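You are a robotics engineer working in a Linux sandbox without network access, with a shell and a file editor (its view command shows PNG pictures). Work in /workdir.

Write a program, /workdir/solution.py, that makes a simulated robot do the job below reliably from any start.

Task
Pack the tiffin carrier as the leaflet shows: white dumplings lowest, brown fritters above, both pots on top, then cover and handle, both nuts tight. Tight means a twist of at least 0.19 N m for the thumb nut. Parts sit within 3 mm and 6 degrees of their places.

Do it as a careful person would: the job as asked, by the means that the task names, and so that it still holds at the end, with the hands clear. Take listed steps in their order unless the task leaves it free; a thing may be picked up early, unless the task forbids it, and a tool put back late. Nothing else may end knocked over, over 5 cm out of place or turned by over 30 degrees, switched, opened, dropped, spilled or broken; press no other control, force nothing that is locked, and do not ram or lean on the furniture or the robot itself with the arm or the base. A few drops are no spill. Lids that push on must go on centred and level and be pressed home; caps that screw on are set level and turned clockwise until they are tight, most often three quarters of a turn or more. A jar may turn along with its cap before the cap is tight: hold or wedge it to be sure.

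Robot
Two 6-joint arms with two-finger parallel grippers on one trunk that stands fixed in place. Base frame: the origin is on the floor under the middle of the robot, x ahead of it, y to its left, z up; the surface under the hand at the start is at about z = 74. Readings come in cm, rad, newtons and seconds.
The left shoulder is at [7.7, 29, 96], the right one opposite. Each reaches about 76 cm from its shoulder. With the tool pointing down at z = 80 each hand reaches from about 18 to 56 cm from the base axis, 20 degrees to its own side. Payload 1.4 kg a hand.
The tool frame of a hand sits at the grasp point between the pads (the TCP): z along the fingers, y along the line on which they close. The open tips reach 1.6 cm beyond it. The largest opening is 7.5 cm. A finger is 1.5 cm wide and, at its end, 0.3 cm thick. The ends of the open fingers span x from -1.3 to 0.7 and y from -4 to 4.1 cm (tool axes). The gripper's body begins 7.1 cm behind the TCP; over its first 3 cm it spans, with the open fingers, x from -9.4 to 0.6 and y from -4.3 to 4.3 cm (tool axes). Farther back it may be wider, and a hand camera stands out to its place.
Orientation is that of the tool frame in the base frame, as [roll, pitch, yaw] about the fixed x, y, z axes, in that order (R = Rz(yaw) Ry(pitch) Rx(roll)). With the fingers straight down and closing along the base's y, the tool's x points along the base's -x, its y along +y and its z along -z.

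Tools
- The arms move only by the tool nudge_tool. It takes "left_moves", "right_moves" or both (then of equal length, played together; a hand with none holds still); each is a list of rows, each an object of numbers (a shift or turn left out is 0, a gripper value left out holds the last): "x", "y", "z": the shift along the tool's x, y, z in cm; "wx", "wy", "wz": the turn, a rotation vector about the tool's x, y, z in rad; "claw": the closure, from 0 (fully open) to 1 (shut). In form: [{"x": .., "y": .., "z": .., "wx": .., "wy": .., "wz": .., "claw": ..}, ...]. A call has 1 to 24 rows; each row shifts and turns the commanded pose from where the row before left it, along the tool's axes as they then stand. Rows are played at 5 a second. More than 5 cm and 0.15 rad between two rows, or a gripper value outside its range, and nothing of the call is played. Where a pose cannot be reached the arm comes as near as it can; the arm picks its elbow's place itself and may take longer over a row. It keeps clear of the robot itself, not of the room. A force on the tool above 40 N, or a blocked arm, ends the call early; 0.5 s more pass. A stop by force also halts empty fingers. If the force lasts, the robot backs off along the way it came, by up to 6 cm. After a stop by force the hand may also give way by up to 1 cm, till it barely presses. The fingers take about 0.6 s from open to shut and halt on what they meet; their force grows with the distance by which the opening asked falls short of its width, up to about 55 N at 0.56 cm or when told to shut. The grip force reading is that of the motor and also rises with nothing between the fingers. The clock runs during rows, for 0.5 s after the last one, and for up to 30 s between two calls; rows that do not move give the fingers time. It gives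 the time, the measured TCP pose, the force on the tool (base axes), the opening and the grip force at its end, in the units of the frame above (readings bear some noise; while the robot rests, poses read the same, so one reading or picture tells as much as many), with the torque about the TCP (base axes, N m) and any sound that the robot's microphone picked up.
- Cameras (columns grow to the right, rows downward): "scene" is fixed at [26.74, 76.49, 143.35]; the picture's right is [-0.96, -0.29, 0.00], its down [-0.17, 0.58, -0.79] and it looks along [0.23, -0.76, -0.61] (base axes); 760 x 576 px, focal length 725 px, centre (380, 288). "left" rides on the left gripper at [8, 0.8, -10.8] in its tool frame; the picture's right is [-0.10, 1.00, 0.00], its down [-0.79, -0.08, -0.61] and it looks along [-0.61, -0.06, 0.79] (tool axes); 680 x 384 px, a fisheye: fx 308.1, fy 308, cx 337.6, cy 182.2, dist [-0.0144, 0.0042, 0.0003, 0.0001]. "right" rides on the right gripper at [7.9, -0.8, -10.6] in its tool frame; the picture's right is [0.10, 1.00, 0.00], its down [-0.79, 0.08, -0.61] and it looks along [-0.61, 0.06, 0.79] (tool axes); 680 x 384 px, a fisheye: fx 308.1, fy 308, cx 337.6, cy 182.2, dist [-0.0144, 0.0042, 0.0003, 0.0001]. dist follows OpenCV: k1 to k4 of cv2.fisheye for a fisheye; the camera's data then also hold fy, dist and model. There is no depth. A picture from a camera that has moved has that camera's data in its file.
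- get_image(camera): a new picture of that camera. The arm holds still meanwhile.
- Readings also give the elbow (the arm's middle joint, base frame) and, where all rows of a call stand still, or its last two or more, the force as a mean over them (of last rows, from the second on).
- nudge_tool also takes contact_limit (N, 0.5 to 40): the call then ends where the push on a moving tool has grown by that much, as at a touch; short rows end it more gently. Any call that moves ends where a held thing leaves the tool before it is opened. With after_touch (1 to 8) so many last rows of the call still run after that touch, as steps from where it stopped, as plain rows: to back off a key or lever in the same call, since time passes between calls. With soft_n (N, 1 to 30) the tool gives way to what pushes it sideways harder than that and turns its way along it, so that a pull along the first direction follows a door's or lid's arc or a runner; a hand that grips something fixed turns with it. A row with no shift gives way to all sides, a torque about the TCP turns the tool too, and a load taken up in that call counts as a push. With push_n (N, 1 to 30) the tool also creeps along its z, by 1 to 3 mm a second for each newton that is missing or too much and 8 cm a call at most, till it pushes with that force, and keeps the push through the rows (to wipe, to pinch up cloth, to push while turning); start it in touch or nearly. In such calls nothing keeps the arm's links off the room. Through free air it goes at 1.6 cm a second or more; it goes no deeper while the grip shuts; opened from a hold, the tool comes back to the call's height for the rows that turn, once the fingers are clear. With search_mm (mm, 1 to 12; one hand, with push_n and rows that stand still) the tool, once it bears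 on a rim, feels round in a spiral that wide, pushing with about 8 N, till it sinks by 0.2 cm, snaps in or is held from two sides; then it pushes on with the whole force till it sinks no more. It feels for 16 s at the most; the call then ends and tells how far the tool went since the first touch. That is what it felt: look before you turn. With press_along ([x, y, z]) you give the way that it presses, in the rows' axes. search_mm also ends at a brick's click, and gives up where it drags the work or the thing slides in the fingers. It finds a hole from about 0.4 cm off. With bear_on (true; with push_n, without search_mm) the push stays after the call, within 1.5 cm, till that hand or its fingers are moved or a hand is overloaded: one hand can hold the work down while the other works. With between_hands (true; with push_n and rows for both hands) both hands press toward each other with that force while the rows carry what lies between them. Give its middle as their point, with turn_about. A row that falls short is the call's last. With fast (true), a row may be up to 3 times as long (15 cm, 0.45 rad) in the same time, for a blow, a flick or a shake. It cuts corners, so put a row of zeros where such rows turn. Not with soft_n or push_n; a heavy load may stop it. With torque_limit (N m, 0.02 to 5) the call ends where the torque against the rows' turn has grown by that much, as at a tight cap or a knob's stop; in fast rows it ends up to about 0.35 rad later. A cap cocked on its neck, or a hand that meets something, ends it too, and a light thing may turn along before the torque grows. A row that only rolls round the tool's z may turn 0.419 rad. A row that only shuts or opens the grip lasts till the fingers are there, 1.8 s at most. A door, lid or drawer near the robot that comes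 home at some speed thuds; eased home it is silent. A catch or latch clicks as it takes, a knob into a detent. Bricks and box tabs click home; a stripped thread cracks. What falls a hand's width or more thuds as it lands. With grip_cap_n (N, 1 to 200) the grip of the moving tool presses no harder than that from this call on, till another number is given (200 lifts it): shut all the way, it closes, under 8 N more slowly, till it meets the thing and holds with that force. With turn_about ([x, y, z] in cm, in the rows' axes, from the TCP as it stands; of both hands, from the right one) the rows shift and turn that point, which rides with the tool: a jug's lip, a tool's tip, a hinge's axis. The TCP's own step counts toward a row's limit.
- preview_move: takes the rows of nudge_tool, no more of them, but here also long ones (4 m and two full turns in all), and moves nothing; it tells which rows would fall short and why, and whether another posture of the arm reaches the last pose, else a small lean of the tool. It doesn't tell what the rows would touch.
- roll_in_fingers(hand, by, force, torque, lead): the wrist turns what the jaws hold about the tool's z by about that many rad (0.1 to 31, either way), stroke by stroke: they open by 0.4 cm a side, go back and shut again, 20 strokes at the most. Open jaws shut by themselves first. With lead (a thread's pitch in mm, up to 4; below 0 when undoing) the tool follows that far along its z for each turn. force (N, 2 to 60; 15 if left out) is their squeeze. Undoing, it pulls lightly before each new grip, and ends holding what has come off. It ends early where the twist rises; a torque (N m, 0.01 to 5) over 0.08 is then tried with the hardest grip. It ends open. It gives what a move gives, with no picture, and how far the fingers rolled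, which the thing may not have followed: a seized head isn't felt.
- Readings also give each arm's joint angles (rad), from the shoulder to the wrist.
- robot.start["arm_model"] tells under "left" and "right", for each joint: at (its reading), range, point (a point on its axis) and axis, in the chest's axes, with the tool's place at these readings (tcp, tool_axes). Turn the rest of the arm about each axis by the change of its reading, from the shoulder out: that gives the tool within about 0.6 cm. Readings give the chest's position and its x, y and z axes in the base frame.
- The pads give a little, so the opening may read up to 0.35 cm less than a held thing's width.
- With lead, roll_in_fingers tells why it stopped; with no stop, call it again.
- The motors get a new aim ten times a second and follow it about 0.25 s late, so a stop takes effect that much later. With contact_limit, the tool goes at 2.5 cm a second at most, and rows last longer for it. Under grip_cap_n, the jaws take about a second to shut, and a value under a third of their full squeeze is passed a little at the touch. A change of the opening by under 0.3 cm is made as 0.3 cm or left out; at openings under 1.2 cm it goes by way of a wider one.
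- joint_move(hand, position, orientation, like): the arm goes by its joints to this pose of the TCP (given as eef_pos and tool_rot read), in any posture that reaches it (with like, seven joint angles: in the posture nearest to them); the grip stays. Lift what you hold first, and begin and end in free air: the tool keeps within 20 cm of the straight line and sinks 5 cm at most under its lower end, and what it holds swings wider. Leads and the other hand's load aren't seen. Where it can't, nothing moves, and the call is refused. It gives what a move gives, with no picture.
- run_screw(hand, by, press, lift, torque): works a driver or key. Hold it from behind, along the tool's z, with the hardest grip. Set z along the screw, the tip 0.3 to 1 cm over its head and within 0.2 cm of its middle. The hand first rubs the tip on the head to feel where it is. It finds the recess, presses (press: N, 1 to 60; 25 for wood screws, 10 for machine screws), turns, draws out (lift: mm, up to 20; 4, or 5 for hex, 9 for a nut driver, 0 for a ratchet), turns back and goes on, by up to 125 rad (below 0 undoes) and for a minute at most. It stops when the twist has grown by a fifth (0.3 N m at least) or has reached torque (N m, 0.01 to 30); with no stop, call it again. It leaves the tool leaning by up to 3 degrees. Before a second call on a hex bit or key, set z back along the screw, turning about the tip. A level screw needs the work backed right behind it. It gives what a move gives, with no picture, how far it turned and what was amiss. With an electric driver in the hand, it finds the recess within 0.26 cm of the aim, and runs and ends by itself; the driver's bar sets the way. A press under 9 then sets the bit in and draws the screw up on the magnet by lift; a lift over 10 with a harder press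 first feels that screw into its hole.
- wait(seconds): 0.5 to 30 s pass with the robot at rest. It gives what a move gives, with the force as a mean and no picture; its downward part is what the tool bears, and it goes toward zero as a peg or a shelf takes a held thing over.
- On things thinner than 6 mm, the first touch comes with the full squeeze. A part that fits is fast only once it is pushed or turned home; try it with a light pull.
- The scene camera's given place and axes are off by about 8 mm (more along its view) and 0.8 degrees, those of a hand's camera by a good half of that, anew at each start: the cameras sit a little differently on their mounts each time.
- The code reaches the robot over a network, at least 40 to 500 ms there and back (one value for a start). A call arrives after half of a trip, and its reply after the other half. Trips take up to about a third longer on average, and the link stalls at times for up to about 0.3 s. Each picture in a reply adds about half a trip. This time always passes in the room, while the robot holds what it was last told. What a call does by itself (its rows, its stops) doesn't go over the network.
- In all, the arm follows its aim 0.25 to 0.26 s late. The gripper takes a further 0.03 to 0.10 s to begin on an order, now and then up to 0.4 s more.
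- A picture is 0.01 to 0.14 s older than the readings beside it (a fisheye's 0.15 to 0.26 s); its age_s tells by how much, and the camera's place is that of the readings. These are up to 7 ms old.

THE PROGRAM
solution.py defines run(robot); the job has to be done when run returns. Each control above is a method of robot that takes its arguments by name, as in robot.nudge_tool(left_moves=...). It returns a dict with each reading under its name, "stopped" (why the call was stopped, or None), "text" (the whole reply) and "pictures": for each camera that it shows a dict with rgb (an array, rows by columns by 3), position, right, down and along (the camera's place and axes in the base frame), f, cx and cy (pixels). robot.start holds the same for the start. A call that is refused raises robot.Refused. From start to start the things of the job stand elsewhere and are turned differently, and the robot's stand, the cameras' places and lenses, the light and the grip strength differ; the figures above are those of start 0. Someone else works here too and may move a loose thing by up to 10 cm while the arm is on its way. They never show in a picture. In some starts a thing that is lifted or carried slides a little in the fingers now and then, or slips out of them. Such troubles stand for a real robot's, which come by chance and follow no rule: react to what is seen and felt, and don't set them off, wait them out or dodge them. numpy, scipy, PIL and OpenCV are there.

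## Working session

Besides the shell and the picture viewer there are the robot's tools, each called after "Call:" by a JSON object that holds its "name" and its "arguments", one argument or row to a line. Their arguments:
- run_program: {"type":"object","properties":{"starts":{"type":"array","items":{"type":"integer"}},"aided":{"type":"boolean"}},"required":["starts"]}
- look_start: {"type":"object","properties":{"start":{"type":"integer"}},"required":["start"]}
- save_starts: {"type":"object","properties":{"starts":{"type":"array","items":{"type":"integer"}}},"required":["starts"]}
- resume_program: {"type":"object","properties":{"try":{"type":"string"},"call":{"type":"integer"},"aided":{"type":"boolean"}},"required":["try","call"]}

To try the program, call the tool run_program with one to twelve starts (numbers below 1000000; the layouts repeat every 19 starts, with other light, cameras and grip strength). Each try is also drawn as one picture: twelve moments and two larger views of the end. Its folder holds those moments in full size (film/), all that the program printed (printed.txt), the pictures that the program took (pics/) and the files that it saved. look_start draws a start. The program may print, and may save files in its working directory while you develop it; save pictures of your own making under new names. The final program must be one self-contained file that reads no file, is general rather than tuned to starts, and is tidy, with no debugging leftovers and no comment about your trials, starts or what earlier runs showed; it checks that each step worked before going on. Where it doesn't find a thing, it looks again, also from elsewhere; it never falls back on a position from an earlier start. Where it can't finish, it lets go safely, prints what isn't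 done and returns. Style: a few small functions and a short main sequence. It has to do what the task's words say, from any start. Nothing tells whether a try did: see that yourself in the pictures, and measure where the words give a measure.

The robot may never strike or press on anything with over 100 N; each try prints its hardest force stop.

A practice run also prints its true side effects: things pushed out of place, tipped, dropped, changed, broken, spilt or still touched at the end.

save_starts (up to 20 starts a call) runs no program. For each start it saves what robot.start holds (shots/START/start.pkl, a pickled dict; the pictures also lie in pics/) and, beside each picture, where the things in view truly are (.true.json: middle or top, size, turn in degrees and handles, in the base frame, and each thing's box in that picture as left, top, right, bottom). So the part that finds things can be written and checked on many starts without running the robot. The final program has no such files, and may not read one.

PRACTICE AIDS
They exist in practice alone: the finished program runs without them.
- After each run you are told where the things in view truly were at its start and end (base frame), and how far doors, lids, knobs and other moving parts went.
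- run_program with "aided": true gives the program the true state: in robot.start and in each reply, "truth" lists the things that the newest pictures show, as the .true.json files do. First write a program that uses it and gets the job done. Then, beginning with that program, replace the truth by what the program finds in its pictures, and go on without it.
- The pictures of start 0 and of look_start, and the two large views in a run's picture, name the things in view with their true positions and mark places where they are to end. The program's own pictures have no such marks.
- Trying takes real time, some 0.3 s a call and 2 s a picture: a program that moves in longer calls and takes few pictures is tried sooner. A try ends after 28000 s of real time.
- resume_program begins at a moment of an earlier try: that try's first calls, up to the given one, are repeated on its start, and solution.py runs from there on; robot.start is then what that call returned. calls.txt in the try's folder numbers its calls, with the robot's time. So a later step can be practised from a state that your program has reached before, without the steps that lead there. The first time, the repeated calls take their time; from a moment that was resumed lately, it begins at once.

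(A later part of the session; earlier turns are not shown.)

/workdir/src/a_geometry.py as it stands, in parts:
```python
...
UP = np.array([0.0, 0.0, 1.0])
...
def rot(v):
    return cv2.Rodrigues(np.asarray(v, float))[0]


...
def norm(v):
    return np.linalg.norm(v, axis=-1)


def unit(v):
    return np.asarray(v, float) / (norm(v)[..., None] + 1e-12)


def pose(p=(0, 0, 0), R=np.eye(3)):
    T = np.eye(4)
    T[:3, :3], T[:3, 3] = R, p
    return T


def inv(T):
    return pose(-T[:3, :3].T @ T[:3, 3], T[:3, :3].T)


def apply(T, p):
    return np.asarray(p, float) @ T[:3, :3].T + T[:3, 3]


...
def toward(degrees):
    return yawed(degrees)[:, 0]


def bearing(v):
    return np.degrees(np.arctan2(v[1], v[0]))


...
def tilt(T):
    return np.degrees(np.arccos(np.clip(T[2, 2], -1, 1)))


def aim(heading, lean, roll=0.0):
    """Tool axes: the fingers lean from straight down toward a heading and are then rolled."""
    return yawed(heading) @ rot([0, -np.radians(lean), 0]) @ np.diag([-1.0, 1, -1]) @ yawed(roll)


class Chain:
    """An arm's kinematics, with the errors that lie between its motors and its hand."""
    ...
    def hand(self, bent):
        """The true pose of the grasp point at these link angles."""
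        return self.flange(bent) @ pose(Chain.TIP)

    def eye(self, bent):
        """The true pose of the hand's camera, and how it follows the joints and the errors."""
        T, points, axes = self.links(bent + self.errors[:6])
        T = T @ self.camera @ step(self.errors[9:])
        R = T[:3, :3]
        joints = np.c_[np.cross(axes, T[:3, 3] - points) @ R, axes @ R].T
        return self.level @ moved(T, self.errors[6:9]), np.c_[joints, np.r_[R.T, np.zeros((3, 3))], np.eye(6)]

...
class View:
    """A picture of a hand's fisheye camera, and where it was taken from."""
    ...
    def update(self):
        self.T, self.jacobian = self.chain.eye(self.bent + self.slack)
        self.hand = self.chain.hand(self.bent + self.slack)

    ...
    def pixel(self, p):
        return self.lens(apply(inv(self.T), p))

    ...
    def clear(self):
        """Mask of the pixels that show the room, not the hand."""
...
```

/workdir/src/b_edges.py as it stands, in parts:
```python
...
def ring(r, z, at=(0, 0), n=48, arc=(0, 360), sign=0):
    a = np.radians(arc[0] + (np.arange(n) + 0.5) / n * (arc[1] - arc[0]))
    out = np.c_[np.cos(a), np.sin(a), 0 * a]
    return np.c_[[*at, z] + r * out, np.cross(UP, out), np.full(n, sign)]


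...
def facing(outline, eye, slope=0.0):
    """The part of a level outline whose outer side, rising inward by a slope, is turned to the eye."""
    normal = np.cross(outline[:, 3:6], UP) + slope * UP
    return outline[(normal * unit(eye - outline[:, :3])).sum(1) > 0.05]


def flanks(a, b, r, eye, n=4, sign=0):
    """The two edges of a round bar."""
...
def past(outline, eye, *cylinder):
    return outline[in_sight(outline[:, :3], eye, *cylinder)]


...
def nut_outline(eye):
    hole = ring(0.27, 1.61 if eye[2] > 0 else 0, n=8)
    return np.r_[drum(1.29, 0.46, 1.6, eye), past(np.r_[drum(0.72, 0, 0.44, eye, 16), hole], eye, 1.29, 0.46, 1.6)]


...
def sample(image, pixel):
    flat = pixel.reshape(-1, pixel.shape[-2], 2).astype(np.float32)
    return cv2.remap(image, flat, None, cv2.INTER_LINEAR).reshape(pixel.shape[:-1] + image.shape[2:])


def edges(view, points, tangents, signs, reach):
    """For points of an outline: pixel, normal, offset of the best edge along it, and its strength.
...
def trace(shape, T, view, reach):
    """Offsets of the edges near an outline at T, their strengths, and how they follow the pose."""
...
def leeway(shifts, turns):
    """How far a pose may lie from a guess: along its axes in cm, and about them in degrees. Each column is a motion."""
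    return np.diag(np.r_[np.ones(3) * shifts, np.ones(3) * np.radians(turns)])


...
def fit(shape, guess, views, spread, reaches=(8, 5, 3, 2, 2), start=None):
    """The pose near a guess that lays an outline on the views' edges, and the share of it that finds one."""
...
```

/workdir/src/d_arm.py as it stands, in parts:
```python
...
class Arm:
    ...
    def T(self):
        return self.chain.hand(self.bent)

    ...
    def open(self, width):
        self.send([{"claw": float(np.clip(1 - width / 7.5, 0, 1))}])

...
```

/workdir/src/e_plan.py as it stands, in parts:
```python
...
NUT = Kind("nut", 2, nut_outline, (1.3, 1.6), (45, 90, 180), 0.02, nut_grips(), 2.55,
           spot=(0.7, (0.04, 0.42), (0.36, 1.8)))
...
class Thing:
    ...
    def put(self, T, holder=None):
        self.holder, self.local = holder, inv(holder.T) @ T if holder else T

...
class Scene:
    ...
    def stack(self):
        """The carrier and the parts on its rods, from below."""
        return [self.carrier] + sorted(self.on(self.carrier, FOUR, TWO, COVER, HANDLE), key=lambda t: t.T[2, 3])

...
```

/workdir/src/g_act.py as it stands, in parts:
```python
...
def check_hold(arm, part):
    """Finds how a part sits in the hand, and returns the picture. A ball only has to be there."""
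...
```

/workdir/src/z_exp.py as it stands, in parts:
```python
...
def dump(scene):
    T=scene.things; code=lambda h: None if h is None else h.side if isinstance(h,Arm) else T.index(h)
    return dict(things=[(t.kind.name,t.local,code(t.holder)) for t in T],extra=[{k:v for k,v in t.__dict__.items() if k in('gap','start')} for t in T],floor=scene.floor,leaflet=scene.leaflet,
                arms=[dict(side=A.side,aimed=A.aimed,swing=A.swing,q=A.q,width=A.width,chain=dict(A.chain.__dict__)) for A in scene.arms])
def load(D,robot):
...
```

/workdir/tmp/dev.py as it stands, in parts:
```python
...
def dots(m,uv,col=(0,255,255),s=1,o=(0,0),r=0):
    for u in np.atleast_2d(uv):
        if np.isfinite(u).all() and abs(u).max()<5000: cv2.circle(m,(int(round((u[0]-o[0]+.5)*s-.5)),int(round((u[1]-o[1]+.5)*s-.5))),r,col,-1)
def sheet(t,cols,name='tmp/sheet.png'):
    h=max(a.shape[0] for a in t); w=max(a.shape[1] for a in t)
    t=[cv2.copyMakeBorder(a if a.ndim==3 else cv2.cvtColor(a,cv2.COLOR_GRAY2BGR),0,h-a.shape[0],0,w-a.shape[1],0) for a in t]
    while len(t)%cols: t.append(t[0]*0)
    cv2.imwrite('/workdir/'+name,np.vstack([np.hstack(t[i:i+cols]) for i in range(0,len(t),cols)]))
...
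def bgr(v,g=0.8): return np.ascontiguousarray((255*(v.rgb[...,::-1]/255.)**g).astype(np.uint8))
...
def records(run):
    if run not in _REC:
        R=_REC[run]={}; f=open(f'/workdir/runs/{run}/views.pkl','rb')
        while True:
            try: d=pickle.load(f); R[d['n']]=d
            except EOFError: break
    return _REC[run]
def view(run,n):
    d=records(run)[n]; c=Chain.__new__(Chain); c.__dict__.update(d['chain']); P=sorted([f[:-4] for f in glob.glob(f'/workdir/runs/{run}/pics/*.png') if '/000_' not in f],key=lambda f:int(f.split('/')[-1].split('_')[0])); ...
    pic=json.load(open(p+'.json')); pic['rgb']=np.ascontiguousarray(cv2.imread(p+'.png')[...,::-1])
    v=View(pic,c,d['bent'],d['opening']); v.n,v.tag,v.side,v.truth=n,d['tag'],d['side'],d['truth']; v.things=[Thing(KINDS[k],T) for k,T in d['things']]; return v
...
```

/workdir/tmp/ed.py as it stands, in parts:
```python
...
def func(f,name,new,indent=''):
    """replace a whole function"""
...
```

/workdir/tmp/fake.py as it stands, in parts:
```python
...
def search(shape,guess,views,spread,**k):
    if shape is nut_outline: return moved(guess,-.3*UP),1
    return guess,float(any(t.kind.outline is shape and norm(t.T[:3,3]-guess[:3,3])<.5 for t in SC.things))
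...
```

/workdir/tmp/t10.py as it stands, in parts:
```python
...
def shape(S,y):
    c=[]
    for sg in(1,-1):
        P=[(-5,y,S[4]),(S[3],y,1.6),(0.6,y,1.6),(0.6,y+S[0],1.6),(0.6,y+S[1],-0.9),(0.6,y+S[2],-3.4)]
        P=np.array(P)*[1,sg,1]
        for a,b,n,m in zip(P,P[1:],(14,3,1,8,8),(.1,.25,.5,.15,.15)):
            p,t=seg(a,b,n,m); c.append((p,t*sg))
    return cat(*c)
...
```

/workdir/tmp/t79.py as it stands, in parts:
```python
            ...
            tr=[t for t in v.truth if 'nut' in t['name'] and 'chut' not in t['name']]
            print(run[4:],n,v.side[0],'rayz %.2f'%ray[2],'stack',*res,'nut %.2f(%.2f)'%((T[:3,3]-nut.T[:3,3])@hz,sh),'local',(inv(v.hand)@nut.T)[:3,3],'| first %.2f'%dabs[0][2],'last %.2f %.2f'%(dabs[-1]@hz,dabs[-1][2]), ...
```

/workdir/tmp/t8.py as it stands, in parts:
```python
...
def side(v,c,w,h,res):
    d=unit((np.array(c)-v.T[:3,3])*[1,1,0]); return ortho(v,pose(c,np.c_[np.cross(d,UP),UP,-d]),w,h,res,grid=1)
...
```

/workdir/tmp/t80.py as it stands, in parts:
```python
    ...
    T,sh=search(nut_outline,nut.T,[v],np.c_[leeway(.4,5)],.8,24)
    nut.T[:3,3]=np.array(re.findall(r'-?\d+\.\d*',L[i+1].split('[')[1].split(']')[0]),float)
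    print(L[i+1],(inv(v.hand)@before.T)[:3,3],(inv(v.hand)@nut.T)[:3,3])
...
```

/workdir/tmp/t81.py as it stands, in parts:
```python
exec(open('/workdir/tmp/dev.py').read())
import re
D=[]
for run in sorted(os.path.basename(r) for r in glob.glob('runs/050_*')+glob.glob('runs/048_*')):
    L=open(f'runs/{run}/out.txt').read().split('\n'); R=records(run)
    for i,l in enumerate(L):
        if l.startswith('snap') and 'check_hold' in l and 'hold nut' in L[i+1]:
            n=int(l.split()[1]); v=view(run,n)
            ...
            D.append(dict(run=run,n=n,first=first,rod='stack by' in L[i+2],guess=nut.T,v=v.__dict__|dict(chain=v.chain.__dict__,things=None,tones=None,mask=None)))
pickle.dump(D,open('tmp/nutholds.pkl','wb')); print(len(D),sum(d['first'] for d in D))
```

```bash
cd /workdir; python3 - <<'E'
import json,glob
s=set()
for f in glob.glob('/workdir/shots/*/pics/000_*.true.json'):
    for t in json.load(open(f))['things']:
        if 'nut' in t['name'] and 'chut' not in t['name'] and not s: print(t); s.add(1)
E
cat > tmp/nh.py <<'E'
exec(open('/workdir/tmp/dev.py').read())
D=pickle.load(open('tmp/nutholds.pkl','rb'))
for d in D:
    v=View.__new__(View); v.__dict__.update(d['v']); c=Chain.__new__(Chain); c.__dict__.update(v.chain); v.chain=c
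    lab = cv2.cvtColor(cv2.GaussianBlur(v.rgb.astype(np.float32) / 255, (0, 0), 0.6), cv2.COLOR_RGB2Lab)
    v.tones = np.dstack([lab[..., 0], 1.5 * cv2.GaussianBlur(lab[..., 1:], (0, 0), 0.6)]); v.mask=v.clear(); d['v']=v
def crop(v,T,shape=None,s=3,txt=''):
    m=cv2.resize(bgr(v),None,fx=s,fy=s,interpolation=cv2.INTER_CUBIC)
    if shape: dots(m,v.pixel(apply(T,shape(apply(inv(T),v.T[:3,3]))[:,:3])),(255,255,0),s=s)
    c=v.pixel(apply(T,[0,0,.85])).astype(int)
    m=np.ascontiguousarray(m[max(c[1]-33,0)*s:(c[1]+33)*s,(c[0]-41)*s:(c[0]+41)*s][::-1,::-1]); cv2.putText(m,txt,(2,12),0,.42,(0,0,255),1); return m
def elev(v,T): e=apply(inv(T),v.T[:3,3])-[0,0,1]; return np.degrees(np.arctan2(e[2],norm(e[:2])))
E
cat > tmp/t82.py <<'E'
exec(open('/workdir/tmp/nh.py').read())
S=[d for d in D if d['first']][:36]
sheet([crop(d['v'],d['guess'],nut_outline,txt=f"{d['run'][2:].replace('_start','/')} {d['n']} e{elev(d['v'],d['guess']):.0f}") for d in S],6)
E
python3 tmp/t82.py
```

```text
(no output)
```

View /workdir/tmp/sheet.png

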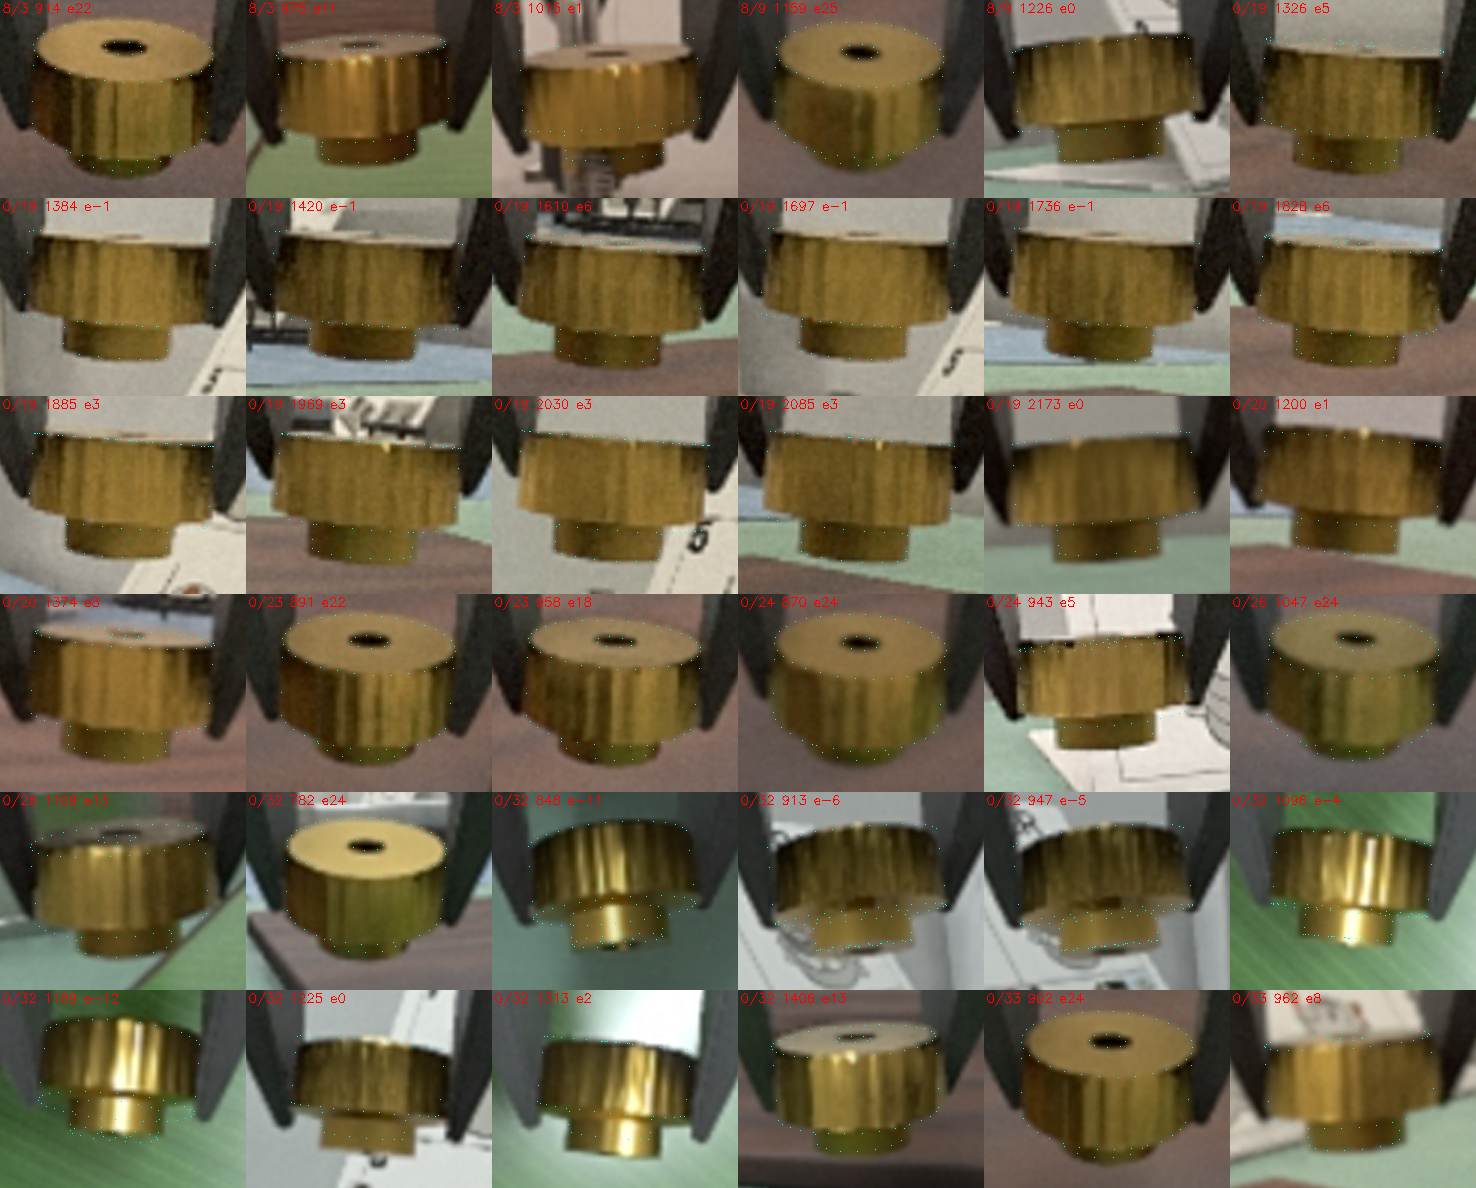

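```bash
cd /workdir; cat > tmp/t83.py <<'E'
exec(open('/workdir/tmp/nh.py').read())
def groups(eye,P,graze=.2):
    R,lo,hi,r=P; far=norm(eye[:2]); up=(eye[2]-hi)/far>graze; dn=(lo-eye[2])/far>graze
    pst=lambda o: past(o,eye,R,lo,hi)
    G=[ring(R,hi,n=32) if up else facing(ring(R,hi,n=32),eye), ring(R,lo,n=32) if dn else facing(ring(R,lo,n=32),eye),
       flanks([0,0,lo],[0,0,hi],R,eye,3), pst(ring(r,0,n=20) if dn else facing(ring(r,0,n=20),eye)), pst(flanks([0,0,0.03],[0,0,lo-.1],r,eye,5)),
       ring(.27,hi+.01 if up else 0,n=8)[:8*(up or dn)]]
    return G
if __name__=='__main__':
  for P in ((1.29,.46,1.6,.72),(1.3,.5,1.6,.72),(1.3,.55,1.6,.72),(1.3,.5,1.6,.75),(1.3,.5,1.6,.7)):
    rows=[]
    for d in D:
        v=d['v']; shape=lambda eye: np.concatenate(groups(eye,P))
        T,sh=search(shape,d['guess'],[v],leeway(.4,4),.85,8); T,sh=fit(shape,T,[v],leeway(.5,5),(2,2,2),T)
        res=[]
        for k in range(5):
            f=lambda eye: groups(eye,P)[k]
            if len(f(apply(inv(T),v.T[:3,3]))):
                off,st,J=trace(f,T,v,3); res.append(np.median(off[st>3]) if (st>3).sum()>1 else np.nan)
            else: res.append(np.nan)
        ray=unit(T[:3,3]-v.T[:3,3]); c=apply(inv(v.hand)@T,[0,0,1.03]); 
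        rows.append([elev(v,T),sh,*res,*c])
    rows=np.array(rows)
    for m in (rows[:,0]<12,rows[:,0]>=12):
        print(P,m.sum(),'share %.3f'%rows[m,1].mean(),'res',np.nanmean(rows[m,2:7],0),'centre',rows[m,7:].mean(0),rows[m,7:].std(0))
E
python3 tmp/t83.py
```

```text
(1.29, 0.46, 1.6, 0.72) 53 share 0.775 res [-0.17  1.05  0.34 -0.11 -0.5 ] centre [ 0.57 -0.02  0.61] [0.27 0.05 0.32]
(1.29, 0.46, 1.6, 0.72) 22 share 0.792 res [-0.03  0.15   nan -1.84 -0.76] centre [ 0.25 -0.01  0.94] [0.11 0.03 0.13]
(1.3, 0.5, 1.6, 0.72) 55 share 0.823 res [-0.1   0.52  0.24 -0.19 -0.56] centre [ 0.55 -0.    0.68] [0.31 0.06 0.31]
(1.3, 0.5, 1.6, 0.72) 20 share 0.888 res [-0.07  0.58   nan -0.59 -0.65] centre [ 0.52 -0.04  0.55] [0.08 0.03 0.14]
(1.3, 0.55, 1.6, 0.72) 53 share 0.935 res [-0.15  0.24  0.89 -0.05 -0.39] centre [ 0.69 -0.    0.39] [0.27 0.04 0.29]
(1.3, 0.55, 1.6, 0.72) 22 share 0.937 res [ 0.02  0.11   nan -0.09 -0.53] centre [ 0.62 -0.05  0.42] [0.09 0.04 0.12]
(1.3, 0.5, 1.6, 0.75) 55 share 0.909 res [-0.09  0.37  0.07 -0.18 -0.14] centre [ 0.53 -0.01  0.7 ] [0.21 0.04 0.23]
(1.3, 0.5, 1.6, 0.75) 20 share 0.937 res [-0.05  0.42   nan -0.42 -0.04] centre [ 0.48 -0.04  0.61] [0.09 0.03 0.12]
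(1.3, 0.5, 1.6, 0.7) 55 share 0.783 res [-0.11  0.39  0.13 -0.33 -0.59] centre [ 0.52 -0.    0.75] [0.33 0.07 0.32]
(1.3, 0.5, 1.6, 0.7) 20 share 0.837 res [-0.06  0.54   nan -0.9  -0.48] centre [ 0.51 -0.03  0.57] [0.1  0.03 0.2 ]/workdir/tmp/t83.py:25: RuntimeWarning: Mean of empty slice
  print(P,m.sum(),'share %.3f'%rows[m,1].mean(),'res',np.nanmean(rows[m,2:7],0),'centre',rows[m,7:].mean(0),rows[m,7:].std(0))
```

```bash
cd /workdir; cat > tmp/t84.py <<'E'
exec(open('/workdir/tmp/t83.py').read().split("if __name__")[0])
print([t for d in D for t in d['v'].truth if 'nut' in t['name'] and 'chut' not in t['name']][:1])
P=np.array([1.25,.53,1.54,.72]); Ts=[d['guess'] for d in D]
for it in range(5):
    A=np.zeros((4,4)); b=np.zeros(4); rows=[]
    for i,d in enumerate(D):
        v=d['v']; shape=lambda eye: np.concatenate(groups(eye,P))
        T,sh=search(shape,Ts[i],[v],leeway(.4,4),.88,8); T,sh=fit(shape,T,[v],leeway(.8,6),(2,2,2),T); Ts[i]=T
        rows.append([elev(v,T),sh,*apply(inv(v.hand)@T,[0,0,1.03])])
        eye=apply(inv(T),v.T[:3,3]); o=shape(eye); pts=apply(T,o[:,:3])
        at,nm,off,st=edges(v,pts,o[:,3:6]@T[:3,:3].T,o[:,6],2)
        slope=np.stack([((v.pixel(pts+1e-3*e)-at)*nm).sum(1)/1e-3 for e in T[:3,:3].T],1); J=np.c_[slope,np.cross(o[:,:3],slope)]
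        rad=norm(o[:,:2]); out=np.c_[unit(o[:,:2]),0*rad]; big=rad>1.1; stem=(rad>.5)&~big
        K=np.c_[(slope*out).sum(1)*big, slope[:,2]*big*(abs(o[:,2]-P[1])<1e-3), slope[:,2]*(o[:,2]>P[2]-1e-3), (slope*out).sum(1)*stem]
        w=np.clip(st/4-.3,0,1)/(1+(off/.6)**2)*(sample(v.mask,at[None])[0]==1)
        if sh<.8: continue
        H=J.T@(J*w[:,None])+1e-3*np.eye(6); B=J.T@(K*w[:,None]); A+=K.T@(K*w[:,None])-B.T@np.linalg.solve(H,B); b+=K.T@(w*off)-B.T@np.linalg.solve(H,J.T@(w*off))
    rows=np.array(rows)
    for m in (rows[:,0]<12,rows[:,0]>=12): print(P.round(3).tolist(),m.sum(),'share %.3f'%rows[m,1].mean(),'centre',rows[m,2:].mean(0),rows[m,2:].std(0))
    P[1:]+=np.linalg.solve(A[1:,1:],b[1:])
pickle.dump((P,Ts),open('tmp/nutfit.pkl','wb'))
E
python3 tmp/t84.py
```

```text
[{'name': 'thumb nut', 'centre': [57.1, 10.3, 76.0], 'size': [2.7, 2.7, 1.7], 'yaw': 10.0, 'tilt': 0, 'foot_top_z': [75.2, 76.9]}]
[1.25, 0.53, 1.54, 0.72] 53 share 0.940 centre [ 0.82 -0.01  0.14] [0.31 0.05 0.37]
[1.25, 0.53, 1.54, 0.72] 22 share 0.933 centre [ 0.82 -0.07  0.06] [0.09 0.04 0.12]
[1.25, 0.55, 1.605, 0.743] 48 share 0.963 centre [ 0.65 -0.01  0.45] [0.2  0.03 0.16]
[1.25, 0.55, 1.605, 0.743] 27 share 0.944 centre [ 0.65 -0.04  0.41] [0.13 0.04 0.13]
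[1.25, 0.552, 1.616, 0.747] 48 share 0.953 centre [ 0.61 -0.01  0.52] [0.2  0.03 0.16]
[1.25, 0.552, 1.616, 0.747] 27 share 0.951 centre [ 0.61 -0.04  0.48] [0.13 0.04 0.12]
[1.25, 0.553, 1.62, 0.749] 48 share 0.956 centre [ 0.6  -0.01  0.55] [0.2  0.03 0.16]
[1.25, 0.553, 1.62, 0.749] 27 share 0.952 centre [ 0.59 -0.03  0.51] [0.13 0.04 0.12]
[1.25, 0.553, 1.621, 0.749] 48 share 0.959 centre [ 0.6  -0.01  0.56] [0.2  0.03 0.16]
[1.25, 0.553, 1.621, 0.749] 27 share 0.948 centre [ 0.59 -0.03  0.51] [0.13 0.04 0.12]
```

```bash
cd /workdir; cp -r src old/src051; cat > tmp/e1.py <<'E'
exec(open('/workdir/tmp/ed.py').read())
func('b_edges.py','nut_outline','''def nut_outline(eye):
    """Seen nearly edge on, its faces give no edges of their own."""
    above, below = np.array([eye[2] - 1.7, 0.58 - eye[2]]) > 0.2 * norm(eye[:2])
    top, middle, bottom = (ring(r, z, n=n) if whole else facing(ring(r, z, n=n), eye)
                           for r, z, n, whole in ((1.31, 1.7, 32, above), (1.31, 0.58, 32, below), (0.785, 0, 20, below)))
    inner = np.r_[bottom, flanks([0, 0, 0.03], [0, 0, 0.48], 0.785, eye, 5), ring(0.28, 1.71 * above, n=8 * (above | below))]
    return np.r_[top, middle, flanks([0, 0, 0.58], [0, 0, 1.7], 1.31, eye, 3), past(inner, eye, 1.31, 0.58, 1.7)]
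''')
E
cat tmp/ed.py; grep -n "nut_outline\|NUT\b" src/[a-h]*.py | cut -c1-170
```

```text
import sys
def sub(f,a,b):
    p='/workdir/src/'+f+('' if f.endswith('.py') else '.py'); s=open(p).read()
    assert s.count(a)==1,(f,s.count(a),a[:60]); open(p,'w').write(s.replace(a,b))
def func(f,name,new,indent=''):
    """replace a whole function"""
    p='/workdir/src/'+f+('' if f.endswith('.py') else '.py'); L=open(p).read().split('\n')
    i=[k for k,l in enumerate(L) if l.startswith(indent+'def '+name+'(')]; assert len(i)==1,(f,name,i); i=i[0]; j=i+1
    while j<len(L) and (not L[j].strip() or L[j].startswith(indent+' ')): j+=1
    while not L[j-1].strip(): j-=1
    if not new.strip():
        while j<len(L) and not L[j].strip(): j+=1
        L[i:j]=[]
    else: L[i:j]=new.strip('\n').split('\n')
    open(p,'w').write('\n'.join(L))
src/b_edges.py:114:def nut_outline(eye):
src/e_plan.py:69:NUT = Kind("nut", 2, nut_outline, (1.3, 1.6), (45, 90, 180), 0.02, nut_grips(), 2.55,
src/f_find.py:96:        for heading in range(0, 360, 45 if lean < 180 else 120) if share < 0.8 or kind is NUT else ():
src/f_find.py:132:    for kinds in (FOUR, TWO), (COVER,), (HANDLE,), (DUMPLING,), (FRITTER,), (POT,), (NUT,):
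src/g_act.py:358:    if part.kind is NUT:
src/g_act.py:404:        if kind is NUT:
```

```bash
cd /workdir; cat src/f_find.py
```

```text
# ---------------------------------------------------------------- finding the things

def from_above(views, z, feature, glare=1.0):
    """A feature of the pictures, mapped onto a level. Near and steep views count most."""
    points = np.dstack([GRID, np.full(GRID.shape[:2], z, np.float32)])
    total, weights = 0, 1e-4
    for view in [view for view in views if view.T[2, 2] < -0.4]:
        pixel, sight = view.pixel(points).astype(np.float32), (view.T[:3, 3] - points).astype(np.float32)
        rgb, shown = cv2.remap(view.rgb, pixel, None, cv2.INTER_LINEAR), cv2.remap(view.mask, pixel, None, cv2.INTER_NEAREST)
        weight = shown * (30 * sight[..., 2] / (sight ** 2).sum(-1)) ** 4 * np.where(rgb[..., 1] > 245, glare, 1)
        total, weights = total + weight[..., None] * feature(np.log(rgb / view.chain.white + 0.03)), weights + weight
    return np.float32(total / weights[..., None])


def grain(logs):
    """How clear an edge is at each place, as a vector at twice the angle of its normal."""
    dx, dy = (cv2.Sobel(logs, -1, *order) for order in ((0, 1), (1, 0)))
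    xx, yy, xy = (cv2.GaussianBlur(p.sum(-1), (0, 0), 0.8) for p in (dx * dx, dy * dy, dx * dy))
    return np.dstack([xx - yy, 2 * xy]) / (xx + yy + 0.3)[..., None]


def by_edges(views, kind, level):
    """How well a thing's level edges match at each place, and at which yaw."""
    z = 0.45 if kind is HANDLE else kind.height
    o = kind.outline(np.array([0, 1, 99.0]))
    o = o[(abs(o[:, 2] - z) < 0.3) & (abs(o[:, 5]) < 0.1) & (norm(o[:, :2]) > 3)]
    field, scores = from_above(views, level + z, grain), []
    yaws = np.arange(0, 180, 6 if kind is HANDLE else 30)
    for yaw in yaws:
        cells = tuple((o[:, :3] @ yawed(yaw)[:2].T / CELL + 40.5).astype(int).T)
        angle, kernel = 2 * np.radians(bearing(o[:, 3:6].T) + yaw + 90), np.zeros((81, 81, 2), np.float32)
        np.add.at(kernel, cells, np.c_[np.cos(angle), np.sin(angle)] / len(o))
        scores.append(sum(cv2.filter2D(field[..., k], -1, cv2.GaussianBlur(kernel[..., k], (0, 0), 1)) for k in (0, 1)))
    return np.max(scores, 0), yaws[np.argmax(scores, 0)]


def coloured(views, z, low, high, glare=0.03):
    """How much of each place has a colour within bounds of log(red/green) and log(green/blue)."""
    def likeness(logs):
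        colour = -np.diff(logs)
        return np.clip(0.5 + np.minimum(colour - low, high - colour).min(-1, keepdims=True) / 0.06, 0, 1)
    return from_above(views, z, likeness, glare)[..., 0]


def by_colour(views, kind, level):
    """How much each place looks like a spot of a thing's colour and size."""
    z, low, high = kind.spot
    away = norm(np.dstack(np.mgrid[-16:17, -16:17])) * CELL / kind.radius
    spot, rim = away < 0.9, (away > 1.2) & (away < 1.6)
    likeness = coloured(views, level + z, low, high, 1 if kind is DUMPLING else 0.03)
    score = cv2.filter2D(likeness, -1, spot / spot.sum() - rim / rim.sum())
    return score, 0 * score


def floor_map(views):
    """The height of the table, its two boards and the tray at each place."""
    floor, table = np.full(GRID.shape[:2], TABLE), coloured(views, TRAY, (-0.3, -0.02), (-0.1, 0.2))
    offsets, yaws = np.dstack(np.mgrid[-90:91, -90:91]) * CELL, np.arange(-18, 19, 1.5)

    def inside(points, yaw, half):
        return np.clip((half - abs(points @ yawed(yaw)[:2, :2])).min(-1) / CELL + 0.5, 0, 1)

    for count, top, half, colour in ((2, BOARD, (15, 14.3), [(0.1, -0.03), (0.34, 0.2)]),
                                     (1, TRAY, (6.5, 13), [(-0.5, 0.25), (-0.12, 0.9)])):
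        field = coloured(views, top, *colour) - table
        score = np.array([cv2.filter2D(field, -1, inside(offsets, yaw, half)) for yaw in yaws])
        for _ in range(count):
            k, *cell = best(-score)
            points = GRID - GRID[tuple(cell)]
            floor[inside(points, yaws[k], half) > 0.5] = BOARD
            floor[inside(points, yaws[k], np.array(half) - 0.7) > 0.5] = top
            score[:, norm(points) < 35] = -np.inf
    return floor


def nearest(views, point, count=5):
    """The views that show a point best."""
    def worth(view):
        sight = view.T[:3, 3] - point
        around = view.pixel(point + ring(1.5, 0, n=8)[:, :3])
        return sample(view.mask, around[None]).mean() * np.sqrt(max(unit(sight)[2], 0)) / norm(sight)
    views = sorted(views, key=worth, reverse=True)[:count]
    return [view for view in views if worth(view) >= 0.55 * worth(views[0])]


def size_up(kind, guess, views):
    """The pose of a thing that lies near a guess in any attitude, and the share of its outline that fits."""
    middle = pose(kind.height / 2 * UP)
    centre = (guess @ middle)[:3, 3]
    views = nearest(views, centre)
    spread = leeway(0.7, (3, 3, 5) if kind.lugged else 0.1 if kind.soft else (12, 12, 0.1))
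    T, share = search(kind.outline, guess, views, spread, tries=5)
    for lean in kind.leans:
        for heading in range(0, 360, 45 if lean < 180 else 120) if share < 0.8 or kind is NUT else ():
            R = rot(np.radians(lean) * toward(heading)) @ guess[:3, :3]
            for back in (0, 2) if kind is POT and lean == 90 else (0,):     # a lying pot is spotted by its lid
                start = pose(centre - back * R[:, 2], R) @ inv(middle)
                T, share = max((T, share), search(kind.outline, start, views, spread, tries=2), key=lambda f: f[1])
    return by_lugs(kind.outline, T, views, 90) if kind.radius == 7 and share > 0.3 else (T, share)


def wells_outline(kind, eye):
    return past(np.concatenate([ring(RINGS[kind], 1, well[:2], 20) for well in WELLS[kind]]),
                eye, 6.9, 0, 4.55, True)


def sightings(views, kind, count, level=BOARD, doubts=None):
    """Things that the views show at the likeliest places for a kind, each with its merit; poor fits go to doubts."""
    score, yaw = (by_colour if kind.spot else by_edges)(views, kind, level)
    for _ in range(count):
        cell = best(-score)
        if score[cell] < (0.06 if kind is POT else 0.2):
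            break
        T, share = size_up(kind, pose([*GRID[cell], level], yawed(yaw[cell])), views)
        print('   seen',kind.name,GRID[cell],round(score[cell],2),T[:3,3],round(tilt(T)),round(share,2))  #D
        if share > (0.5 if kind in WELLS else 0.58):
            kinds = [kind] if kind not in WELLS else WELLS
            sort = max(kinds, key=lambda k: k not in WELLS or support(lambda eye: wells_outline(k, eye), T,
                                                                       nearest(views, T[:3, 3])))
            yield share + score[cell] * (1 if kind.spot else 0.5), Thing(sort, T)
        elif share > 0.3 and doubts is not None and kind not in WELLS:
            doubts.append(Thing(kind, T))
        score[norm(GRID - GRID[cell]) < 1.4 * kind.radius] = 0


def take_stock(scene, views):
    """Finds all things that are not yet packed."""
    scene.things = [t for t in scene.things if t.holder or t is scene.carrier]
    seen, scene.doubts = [], []
    for kinds in (FOUR, TWO), (COVER,), (HANDLE,), (DUMPLING,), (FRITTER,), (POT,), (NUT,):
        wanted = sum(scene.missing(kind) for kind in kinds)
        if wanted:
            seen += sightings(views, kinds[0], wanted + 3, BOARD, scene.doubts)
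    for _, new in sorted(seen, key=lambda found: -found[0]):
        if scene.is_new(new):
            scene.things.append(new)


def vacancy(tier, well, views):
    """How clearly the far side of a well shows, which a thing in it would hide."""
    def clarity(r, z):
        def arc(eye):
            away = bearing(well - eye)
            return past(ring(r, z, well[:2], 20, (away - 40, away + 40)), eye, 6.9, 0, 4.6, True)
        return support(arc, fit(arc, tier.T, views, leeway((0.08, 0.08, 0.05), 0.01), (3, 2))[0], views)
    return (clarity(RINGS[tier.kind] - 0.25, well[2]) + clarity(RINGS[tier.kind], 1)) / 2


def contents(tier, kind, views, places):
    """The things of a kind that lie in a tier near some places, the clearest first."""
    def outline(eye):
        o = kind.outline(eye)
        return o[in_sight(o[:, :3] + place, eye + place, 7, 0, 4.7, True) & (o[:, 2] > 1.2 * kind.soft)]

    wells, found, kept = WELLS[tier.kind], [], []
    vacancies = np.array([vacancy(tier, well, views) for well in wells])
    for place in places:
        spread = leeway((0.3, 0.3, 0.01), 0.1) if kind.soft else leeway((0.4, 0.4, 0.1), (5, 5, 0.1))
        T = search(outline, tier.T @ pose(place), views, spread, 0.6, 4, (6, 4, 3, 2, 2))[0]
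        place = apply(inv(tier.T), T[:3, 3])
        doubt = max(vacancies[norm(wells - place) < 1.9], default=0.45)
        if norm(place[:2]) < 7.1 - kind.radius:
            found.append((support(outline, T, views) - max(doubt, 0.25), Thing(kind, T)))
    for merit, thing in sorted(found, key=lambda f: -f[0]):
        if merit > 0.15 and all(norm(thing.middle - other.middle) > 1.8 * kind.radius for other in kept):
            print('   inside',apply(inv(tier.T),thing.T[:3,3]),round(tilt(inv(tier.T)@thing.T),1),round(merit,2),vacancies)  #D
            kept.append(thing)
    return kept


def find_carrier(scene, views):
    """Finds the carrier again by the topmost part on it."""
    carrier, top = scene.carrier, scene.stack()[-1]
    seen = [thing.T for _, thing in sightings(views, top.kind, 4, top.T[2, 3])]
    T = min((T for T in seen if abs(T[2, 3] - top.T[2, 3]) < 0.8), key=lambda T: norm(T[:3, 3] - top.T[:3, 3]), default=None)
    if T is not None and norm(T[:3, 3] - top.T[:3, 3]) < 12.5:
        turn = wrap(bearing(T[:3, 0]) - bearing(carrier.T[:3, 0]), 180)
        carrier.put(pose([*T[:2, 3], TABLE], yawed(turn) @ carrier.T[:3, :3]))
```

```bash
cd /workdir; cat >> tmp/e1.py <<'E'
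sub('e_plan','pose(1.03 * UP, aim(0, lean))','pose(1.12 * UP, aim(0, lean))')
sub('e_plan','nut_outline, (1.3, 1.6)','nut_outline, (1.3, 1.7)')
sub('g_act','pose(1.29 * UP, rot([0, np.pi / 2, 0])) @ pose(-1.03 * UP)','pose(1.31 * UP, rot([0, np.pi / 2, 0])) @ pose(-1.12 * UP)')
sub('g_act','spot @ pose(1.6 * UP, rot','spot @ pose(1.7 * UP, rot')
E
python3 tmp/e1.py; cat > tmp/t85.py <<'E'
exec(open('/workdir/tmp/dev.py').read())
import re,io,contextlib
class FakeArm:
    def look(s): return s.v
    squeeze=50
num=lambda s: np.array(re.findall(r'-?\d+\.\d*',s),float)
for run in sorted(os.path.basename(r) for r in glob.glob('runs/050_*')):
    L=open(f'runs/{run}/out.txt').read().split('\n'); R=records(run); A=FakeArm(); local=None; last=''
    for i,l in enumerate(L):
        if l.startswith('snap'):
          if 'check_hold' in l and 'hold nut' in L[i+1]:
            n=int(l.split()[1]); v=view(run,n); A.v=v; A.T=v.hand; A.width=2.55
            nut=min((t for t in v.things if t.kind is NUT),key=lambda t:norm(t.T[:3,3]-v.hand[:3,3]))
            if 'check_hold' in last: nut.put(A.T@local,A)
            else: nut.put(nut.T@pose([0,0,-.09]),A)
            before=nut.T
            with contextlib.redirect_stdout(io.StringIO()) as f:
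                try: check_hold(A,nut)
                except Trouble as e: print(e)
            local=nut.local; old=num(L[i+1].split('[')[1].split(']')[0]); ray=unit(nut.T[:3,3]-v.T[:3,3]); hz=toward(bearing(ray)); d=nut.T[:3,3]-old
            j=i+1; dabs=[]; pull=None
            while j<len(L) and not L[j].startswith(('snap','Trouble')):
                if 'nut at' in L[j]: dabs.append(num(L[j].split('lag')[0]))
                if 'pull' in L[j]: pull=float(L[j].split()[1])
                j+=1
            print(run[9:],n,v.side[0],'rayz %.2f'%ray[2],'centre',apply(local,[0,0,1.12]),'tilt %.0f'%tilt(nut.T),'share',f.getvalue().split()[-1],*(['| first %.2f'%(dabs[0][2]+d[2]),'last %.2f %.2f'%((dabs[-1]+d)@hz,(dabs[-1]+d)[2]),len(dabs),'pull',pull] if dabs else []))
          last=l
E
python3 tmp/t85.py
```

```text
19 1326 r rayz -0.20 centre [0.01 0.03 1.03] tilt 1 share 1.0
19 1335 r rayz -0.12 centre [0.   0.02 1.06] tilt 4 share 1.0 | first -0.21 last 0.95 -0.51 3 pull 1.81
19 1354 r rayz -0.06 centre [0.02 0.02 1.05] tilt 7 share 1.0 | first -0.01 last 1.10 -0.32 7 pull 1.87
19 1384 r rayz -0.05 centre [0.01 0.03 1.07] tilt 7 share 1.0 | first -0.01 last 1.24 -0.32 7 pull 1.79
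19 1420 r rayz -0.07 centre [0.02 0.02 1.07] tilt 7 share 1.0
19 1610 r rayz -0.21 centre [0.24 0.01 1.07] tilt 1 share 1.0
19 1619 r rayz -0.11 centre [0.22 0.02 1.11] tilt 4 share 1.0 | first -0.22 last 1.02 -0.47 3 pull 1.82
19 1640 r rayz -0.06 centre [0.21 0.02 1.14] tilt 7 share 1.0 | first -0.31 last 1.62 -0.18 15 pull None
19 1697 r rayz -0.05 centre [0.21 0.01 1.14] tilt 7 share 1.0 | first 0.01 last 1.33 -0.46 7 pull 1.94
19 1736 r rayz -0.07 centre [0.22 0.02 1.15] tilt 6 share 1.0
19 1828 r rayz -0.21 centre [0.21 0.01 1.07] tilt 1 share 1.0
19 1836 r rayz -0.17 centre [0.17 0.02 1.13] tilt 1 share 1.0 | first -0.23 last 0.75 -0.46 11 pull 1.91
19 1885 r rayz -0.12 centre [0.19 0.01 1.11] tilt 4 share 1.0 | first -0.06 last -0.07 -0.37 9 pull 0.29
19 1969 r rayz -0.17 centre [0.53 0.01 1.23] tilt 1 share 0.98
19 1977 r rayz -0.04 centre [0.54 0.01 1.2 ] tilt 6 share 1.0 | first -0.01 last 1.15 -0.53 11 pull 2.68
19 2030 r rayz -0.13 centre [0.56 0.   1.17] tilt 1 share 1.0 | first -0.21 last 0.90 -0.46 3 pull 1.94
19 2054 r rayz -0.12 centre [0.57 0.   1.17] tilt 2 share 0.98 | first -0.15 last 0.92 -0.46 3 pull 2.14
19 2085 r rayz -0.13 centre [0.56 0.01 1.18] tilt 1 share 1.0
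19 2173 l rayz -0.10 centre [0.27 0.02 1.02] tilt 0 share 1.0
19 2184 l rayz -0.04 centre [0.25 0.01 1.06] tilt 3 share 1.0 | first -0.09 last 0.11 -0.65 7 pull 0.21
20 1200 r rayz -0.12 centre [0.07 0.01 1.09] tilt 1 share 1.0
20 1209 r rayz -0.05 centre [0.07 0.02 1.1 ] tilt 2 share 1.0 | first -0.03 last 0.05 -0.61 11 pull 0.16
20 1374 r rayz -0.24 centre [0.08 0.01 0.81] tilt 1 share 1.0
20 1382 r rayz -0.11 centre [0.05 0.   0.83] tilt 6 share 1.0 | first -0.04 last -0.05 -0.37 5 pull 0.2
23 891 r rayz -0.46 centre [ 0.15 -0.01  0.89] tilt 1 share 0.98
23 899 r rayz -0.45 centre [ 0.15 -0.    0.91] tilt 1 share 0.96 | first -0.09 last -0.02 -0.67 3 pull 0.08
23 958 r rayz -0.40 centre [ 0.28 -0.01  0.91] tilt 2 share 0.98
23 964 r rayz -0.39 centre [ 0.27 -0.01  0.93] tilt 1 share 1.0 | first -0.08 last -0.06 -0.61 3 pull 0.12
24 870 r rayz -0.49 centre [0.33 0.01 1.12] tilt 1 share 0.92
24 878 r rayz -0.47 centre [0.32 0.02 1.16] tilt 1 share 0.85 | first -0.17 last -0.02 -0.68 5 pull 0.13
24 943 l rayz -0.16 centre [0.31 0.02 0.9 ] tilt 1 share 1.0
24 955 l rayz -0.12 centre [0.33 0.02 0.85] tilt 2 share 1.0 | first -0.10 last -0.09 -0.64 5 pull 0.11
26 1047 r rayz -0.47 centre [ 0.04 -0.02  0.98] tilt 2 share 0.96
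26 1054 r rayz -0.45 centre [0.04 0.01 1.  ] tilt 1 share 0.89 | first -0.17 last 0.13 -0.70 3 pull 0.17
26 1109 l rayz -0.28 centre [ 0.31 -0.06  1.03] tilt 1 share 0.94
26 1122 l rayz -0.28 centre [ 0.32 -0.05  1.01] tilt 0 share 1.0 | first -0.05 last -0.07 -0.61 3 pull 0.16
32 782 r rayz -0.14 centre [0.1  0.   1.09] tilt 20 share 0.98
32 791 r rayz -0.46 centre [0.09 0.01 1.12] tilt 1 share 0.98 | first -0.22 last -0.07 -0.65 3 pull 0.14
32 848 l rayz -0.74 centre [ 0.24 -0.05  1.12] tilt 57 share 0.82
32 859 l rayz 0.02 centre [ 0.2  -0.06  1.2 ] tilt 8 share 0.74 | first -0.08 last 1.09 -0.66 11 pull 1.1
32 913 l rayz 0.02 centre [ 0.22 -0.06  1.21] tilt 9 share 0.79 | first -0.23 last 1.27 -0.47 7 pull 1.17
32 947 l rayz -0.00 centre [ 0.24 -0.06  1.22] tilt 11 share 0.82 | first -0.31 last 1.17 -0.64 11 pull 1.22
32 1096 r rayz -1.00 centre [0.09 0.02 1.14] tilt 91 share 0.89
32 1189 r rayz -1.00 centre [-0.04 -0.01  1.18] tilt 95 share 0.87
32 1198 r rayz -0.05 centre [-0.12  0.    1.28] tilt 9 share 0.92 | first -0.14 last -0.93 -0.70 5 pull 1.26
32 1225 r rayz -0.10 centre [-0.17  0.01  1.34] tilt 11 share 1.0 | first -0.12 last -0.86 -0.69 3 pull 1.18
32 1245 r rayz -0.12 centre [-0.18  0.02  1.36] tilt 12 share 0.95 | first -0.55 last -1.27 -0.66 13 pull 1.0
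32 1313 r rayz -0.97 centre [-0.11  0.01  1.31] tilt 102 share 0.82
32 1406 l rayz -0.31 centre [ 0.46 -0.05  1.04] tilt 1 share 1.0
32 1415 l rayz -0.29 centre [ 0.49 -0.04  0.98] tilt 0 share 0.95 | first -0.15 last -0.10 -0.58 3 pull 0.15
33 902 r rayz -0.50 centre [ 0.16 -0.05  1.03] tilt 2 share 0.95
33 910 r rayz -0.48 centre [ 0.13 -0.04  1.06] tilt 0 share 0.93 | first -0.13 last 0.06 -0.64 3 pull 0.19
33 962 l rayz -0.19 centre [ 0.25 -0.04  0.92] tilt 1 share 1.0
33 974 l rayz -0.11 centre [ 0.24 -0.05  0.94] tilt 6 share 1.0 | first -0.05 last 0.08 -0.53 5 pull 1.72
33 1003 l rayz -0.09 centre [ 0.25 -0.05  0.94] tilt 7 share 0.97 | first -0.09 last 0.32 -0.37 3 pull 0.18
34 830 r rayz -0.54 centre [0.26 0.04 1.28] tilt 2 share 0.9
34 839 r rayz -0.51 centre [0.25 0.04 1.3 ] tilt 1 share 0.94 | first 0.07 last 0.12 -0.61 3 pull 0.13
34 898 l rayz -0.29 centre [ 0.66 -0.01  1.22] tilt 2 share 0.92
34 909 l rayz -0.25 centre [ 0.67 -0.02  1.19] tilt 1 share 0.98 | first -0.28 last -0.19 -0.62 3 pull 0.06
36 806 r rayz -0.34 centre [ 0.19 -0.05  0.97] tilt 1 share 0.98
36 815 r rayz -0.32 centre [ 0.16 -0.05  1.01] tilt 0 share 1.0 | first -0.13 last -0.07 -0.71 3 pull 0.13
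36 870 l rayz -0.30 centre [ 0.29 -0.02  0.87] tilt 1 share 0.97
36 881 l rayz -0.28 centre [ 0.3  -0.03  0.84] tilt 1 share 1.0 | first -0.00 last -0.03 -0.68 3 pull 0.21
```

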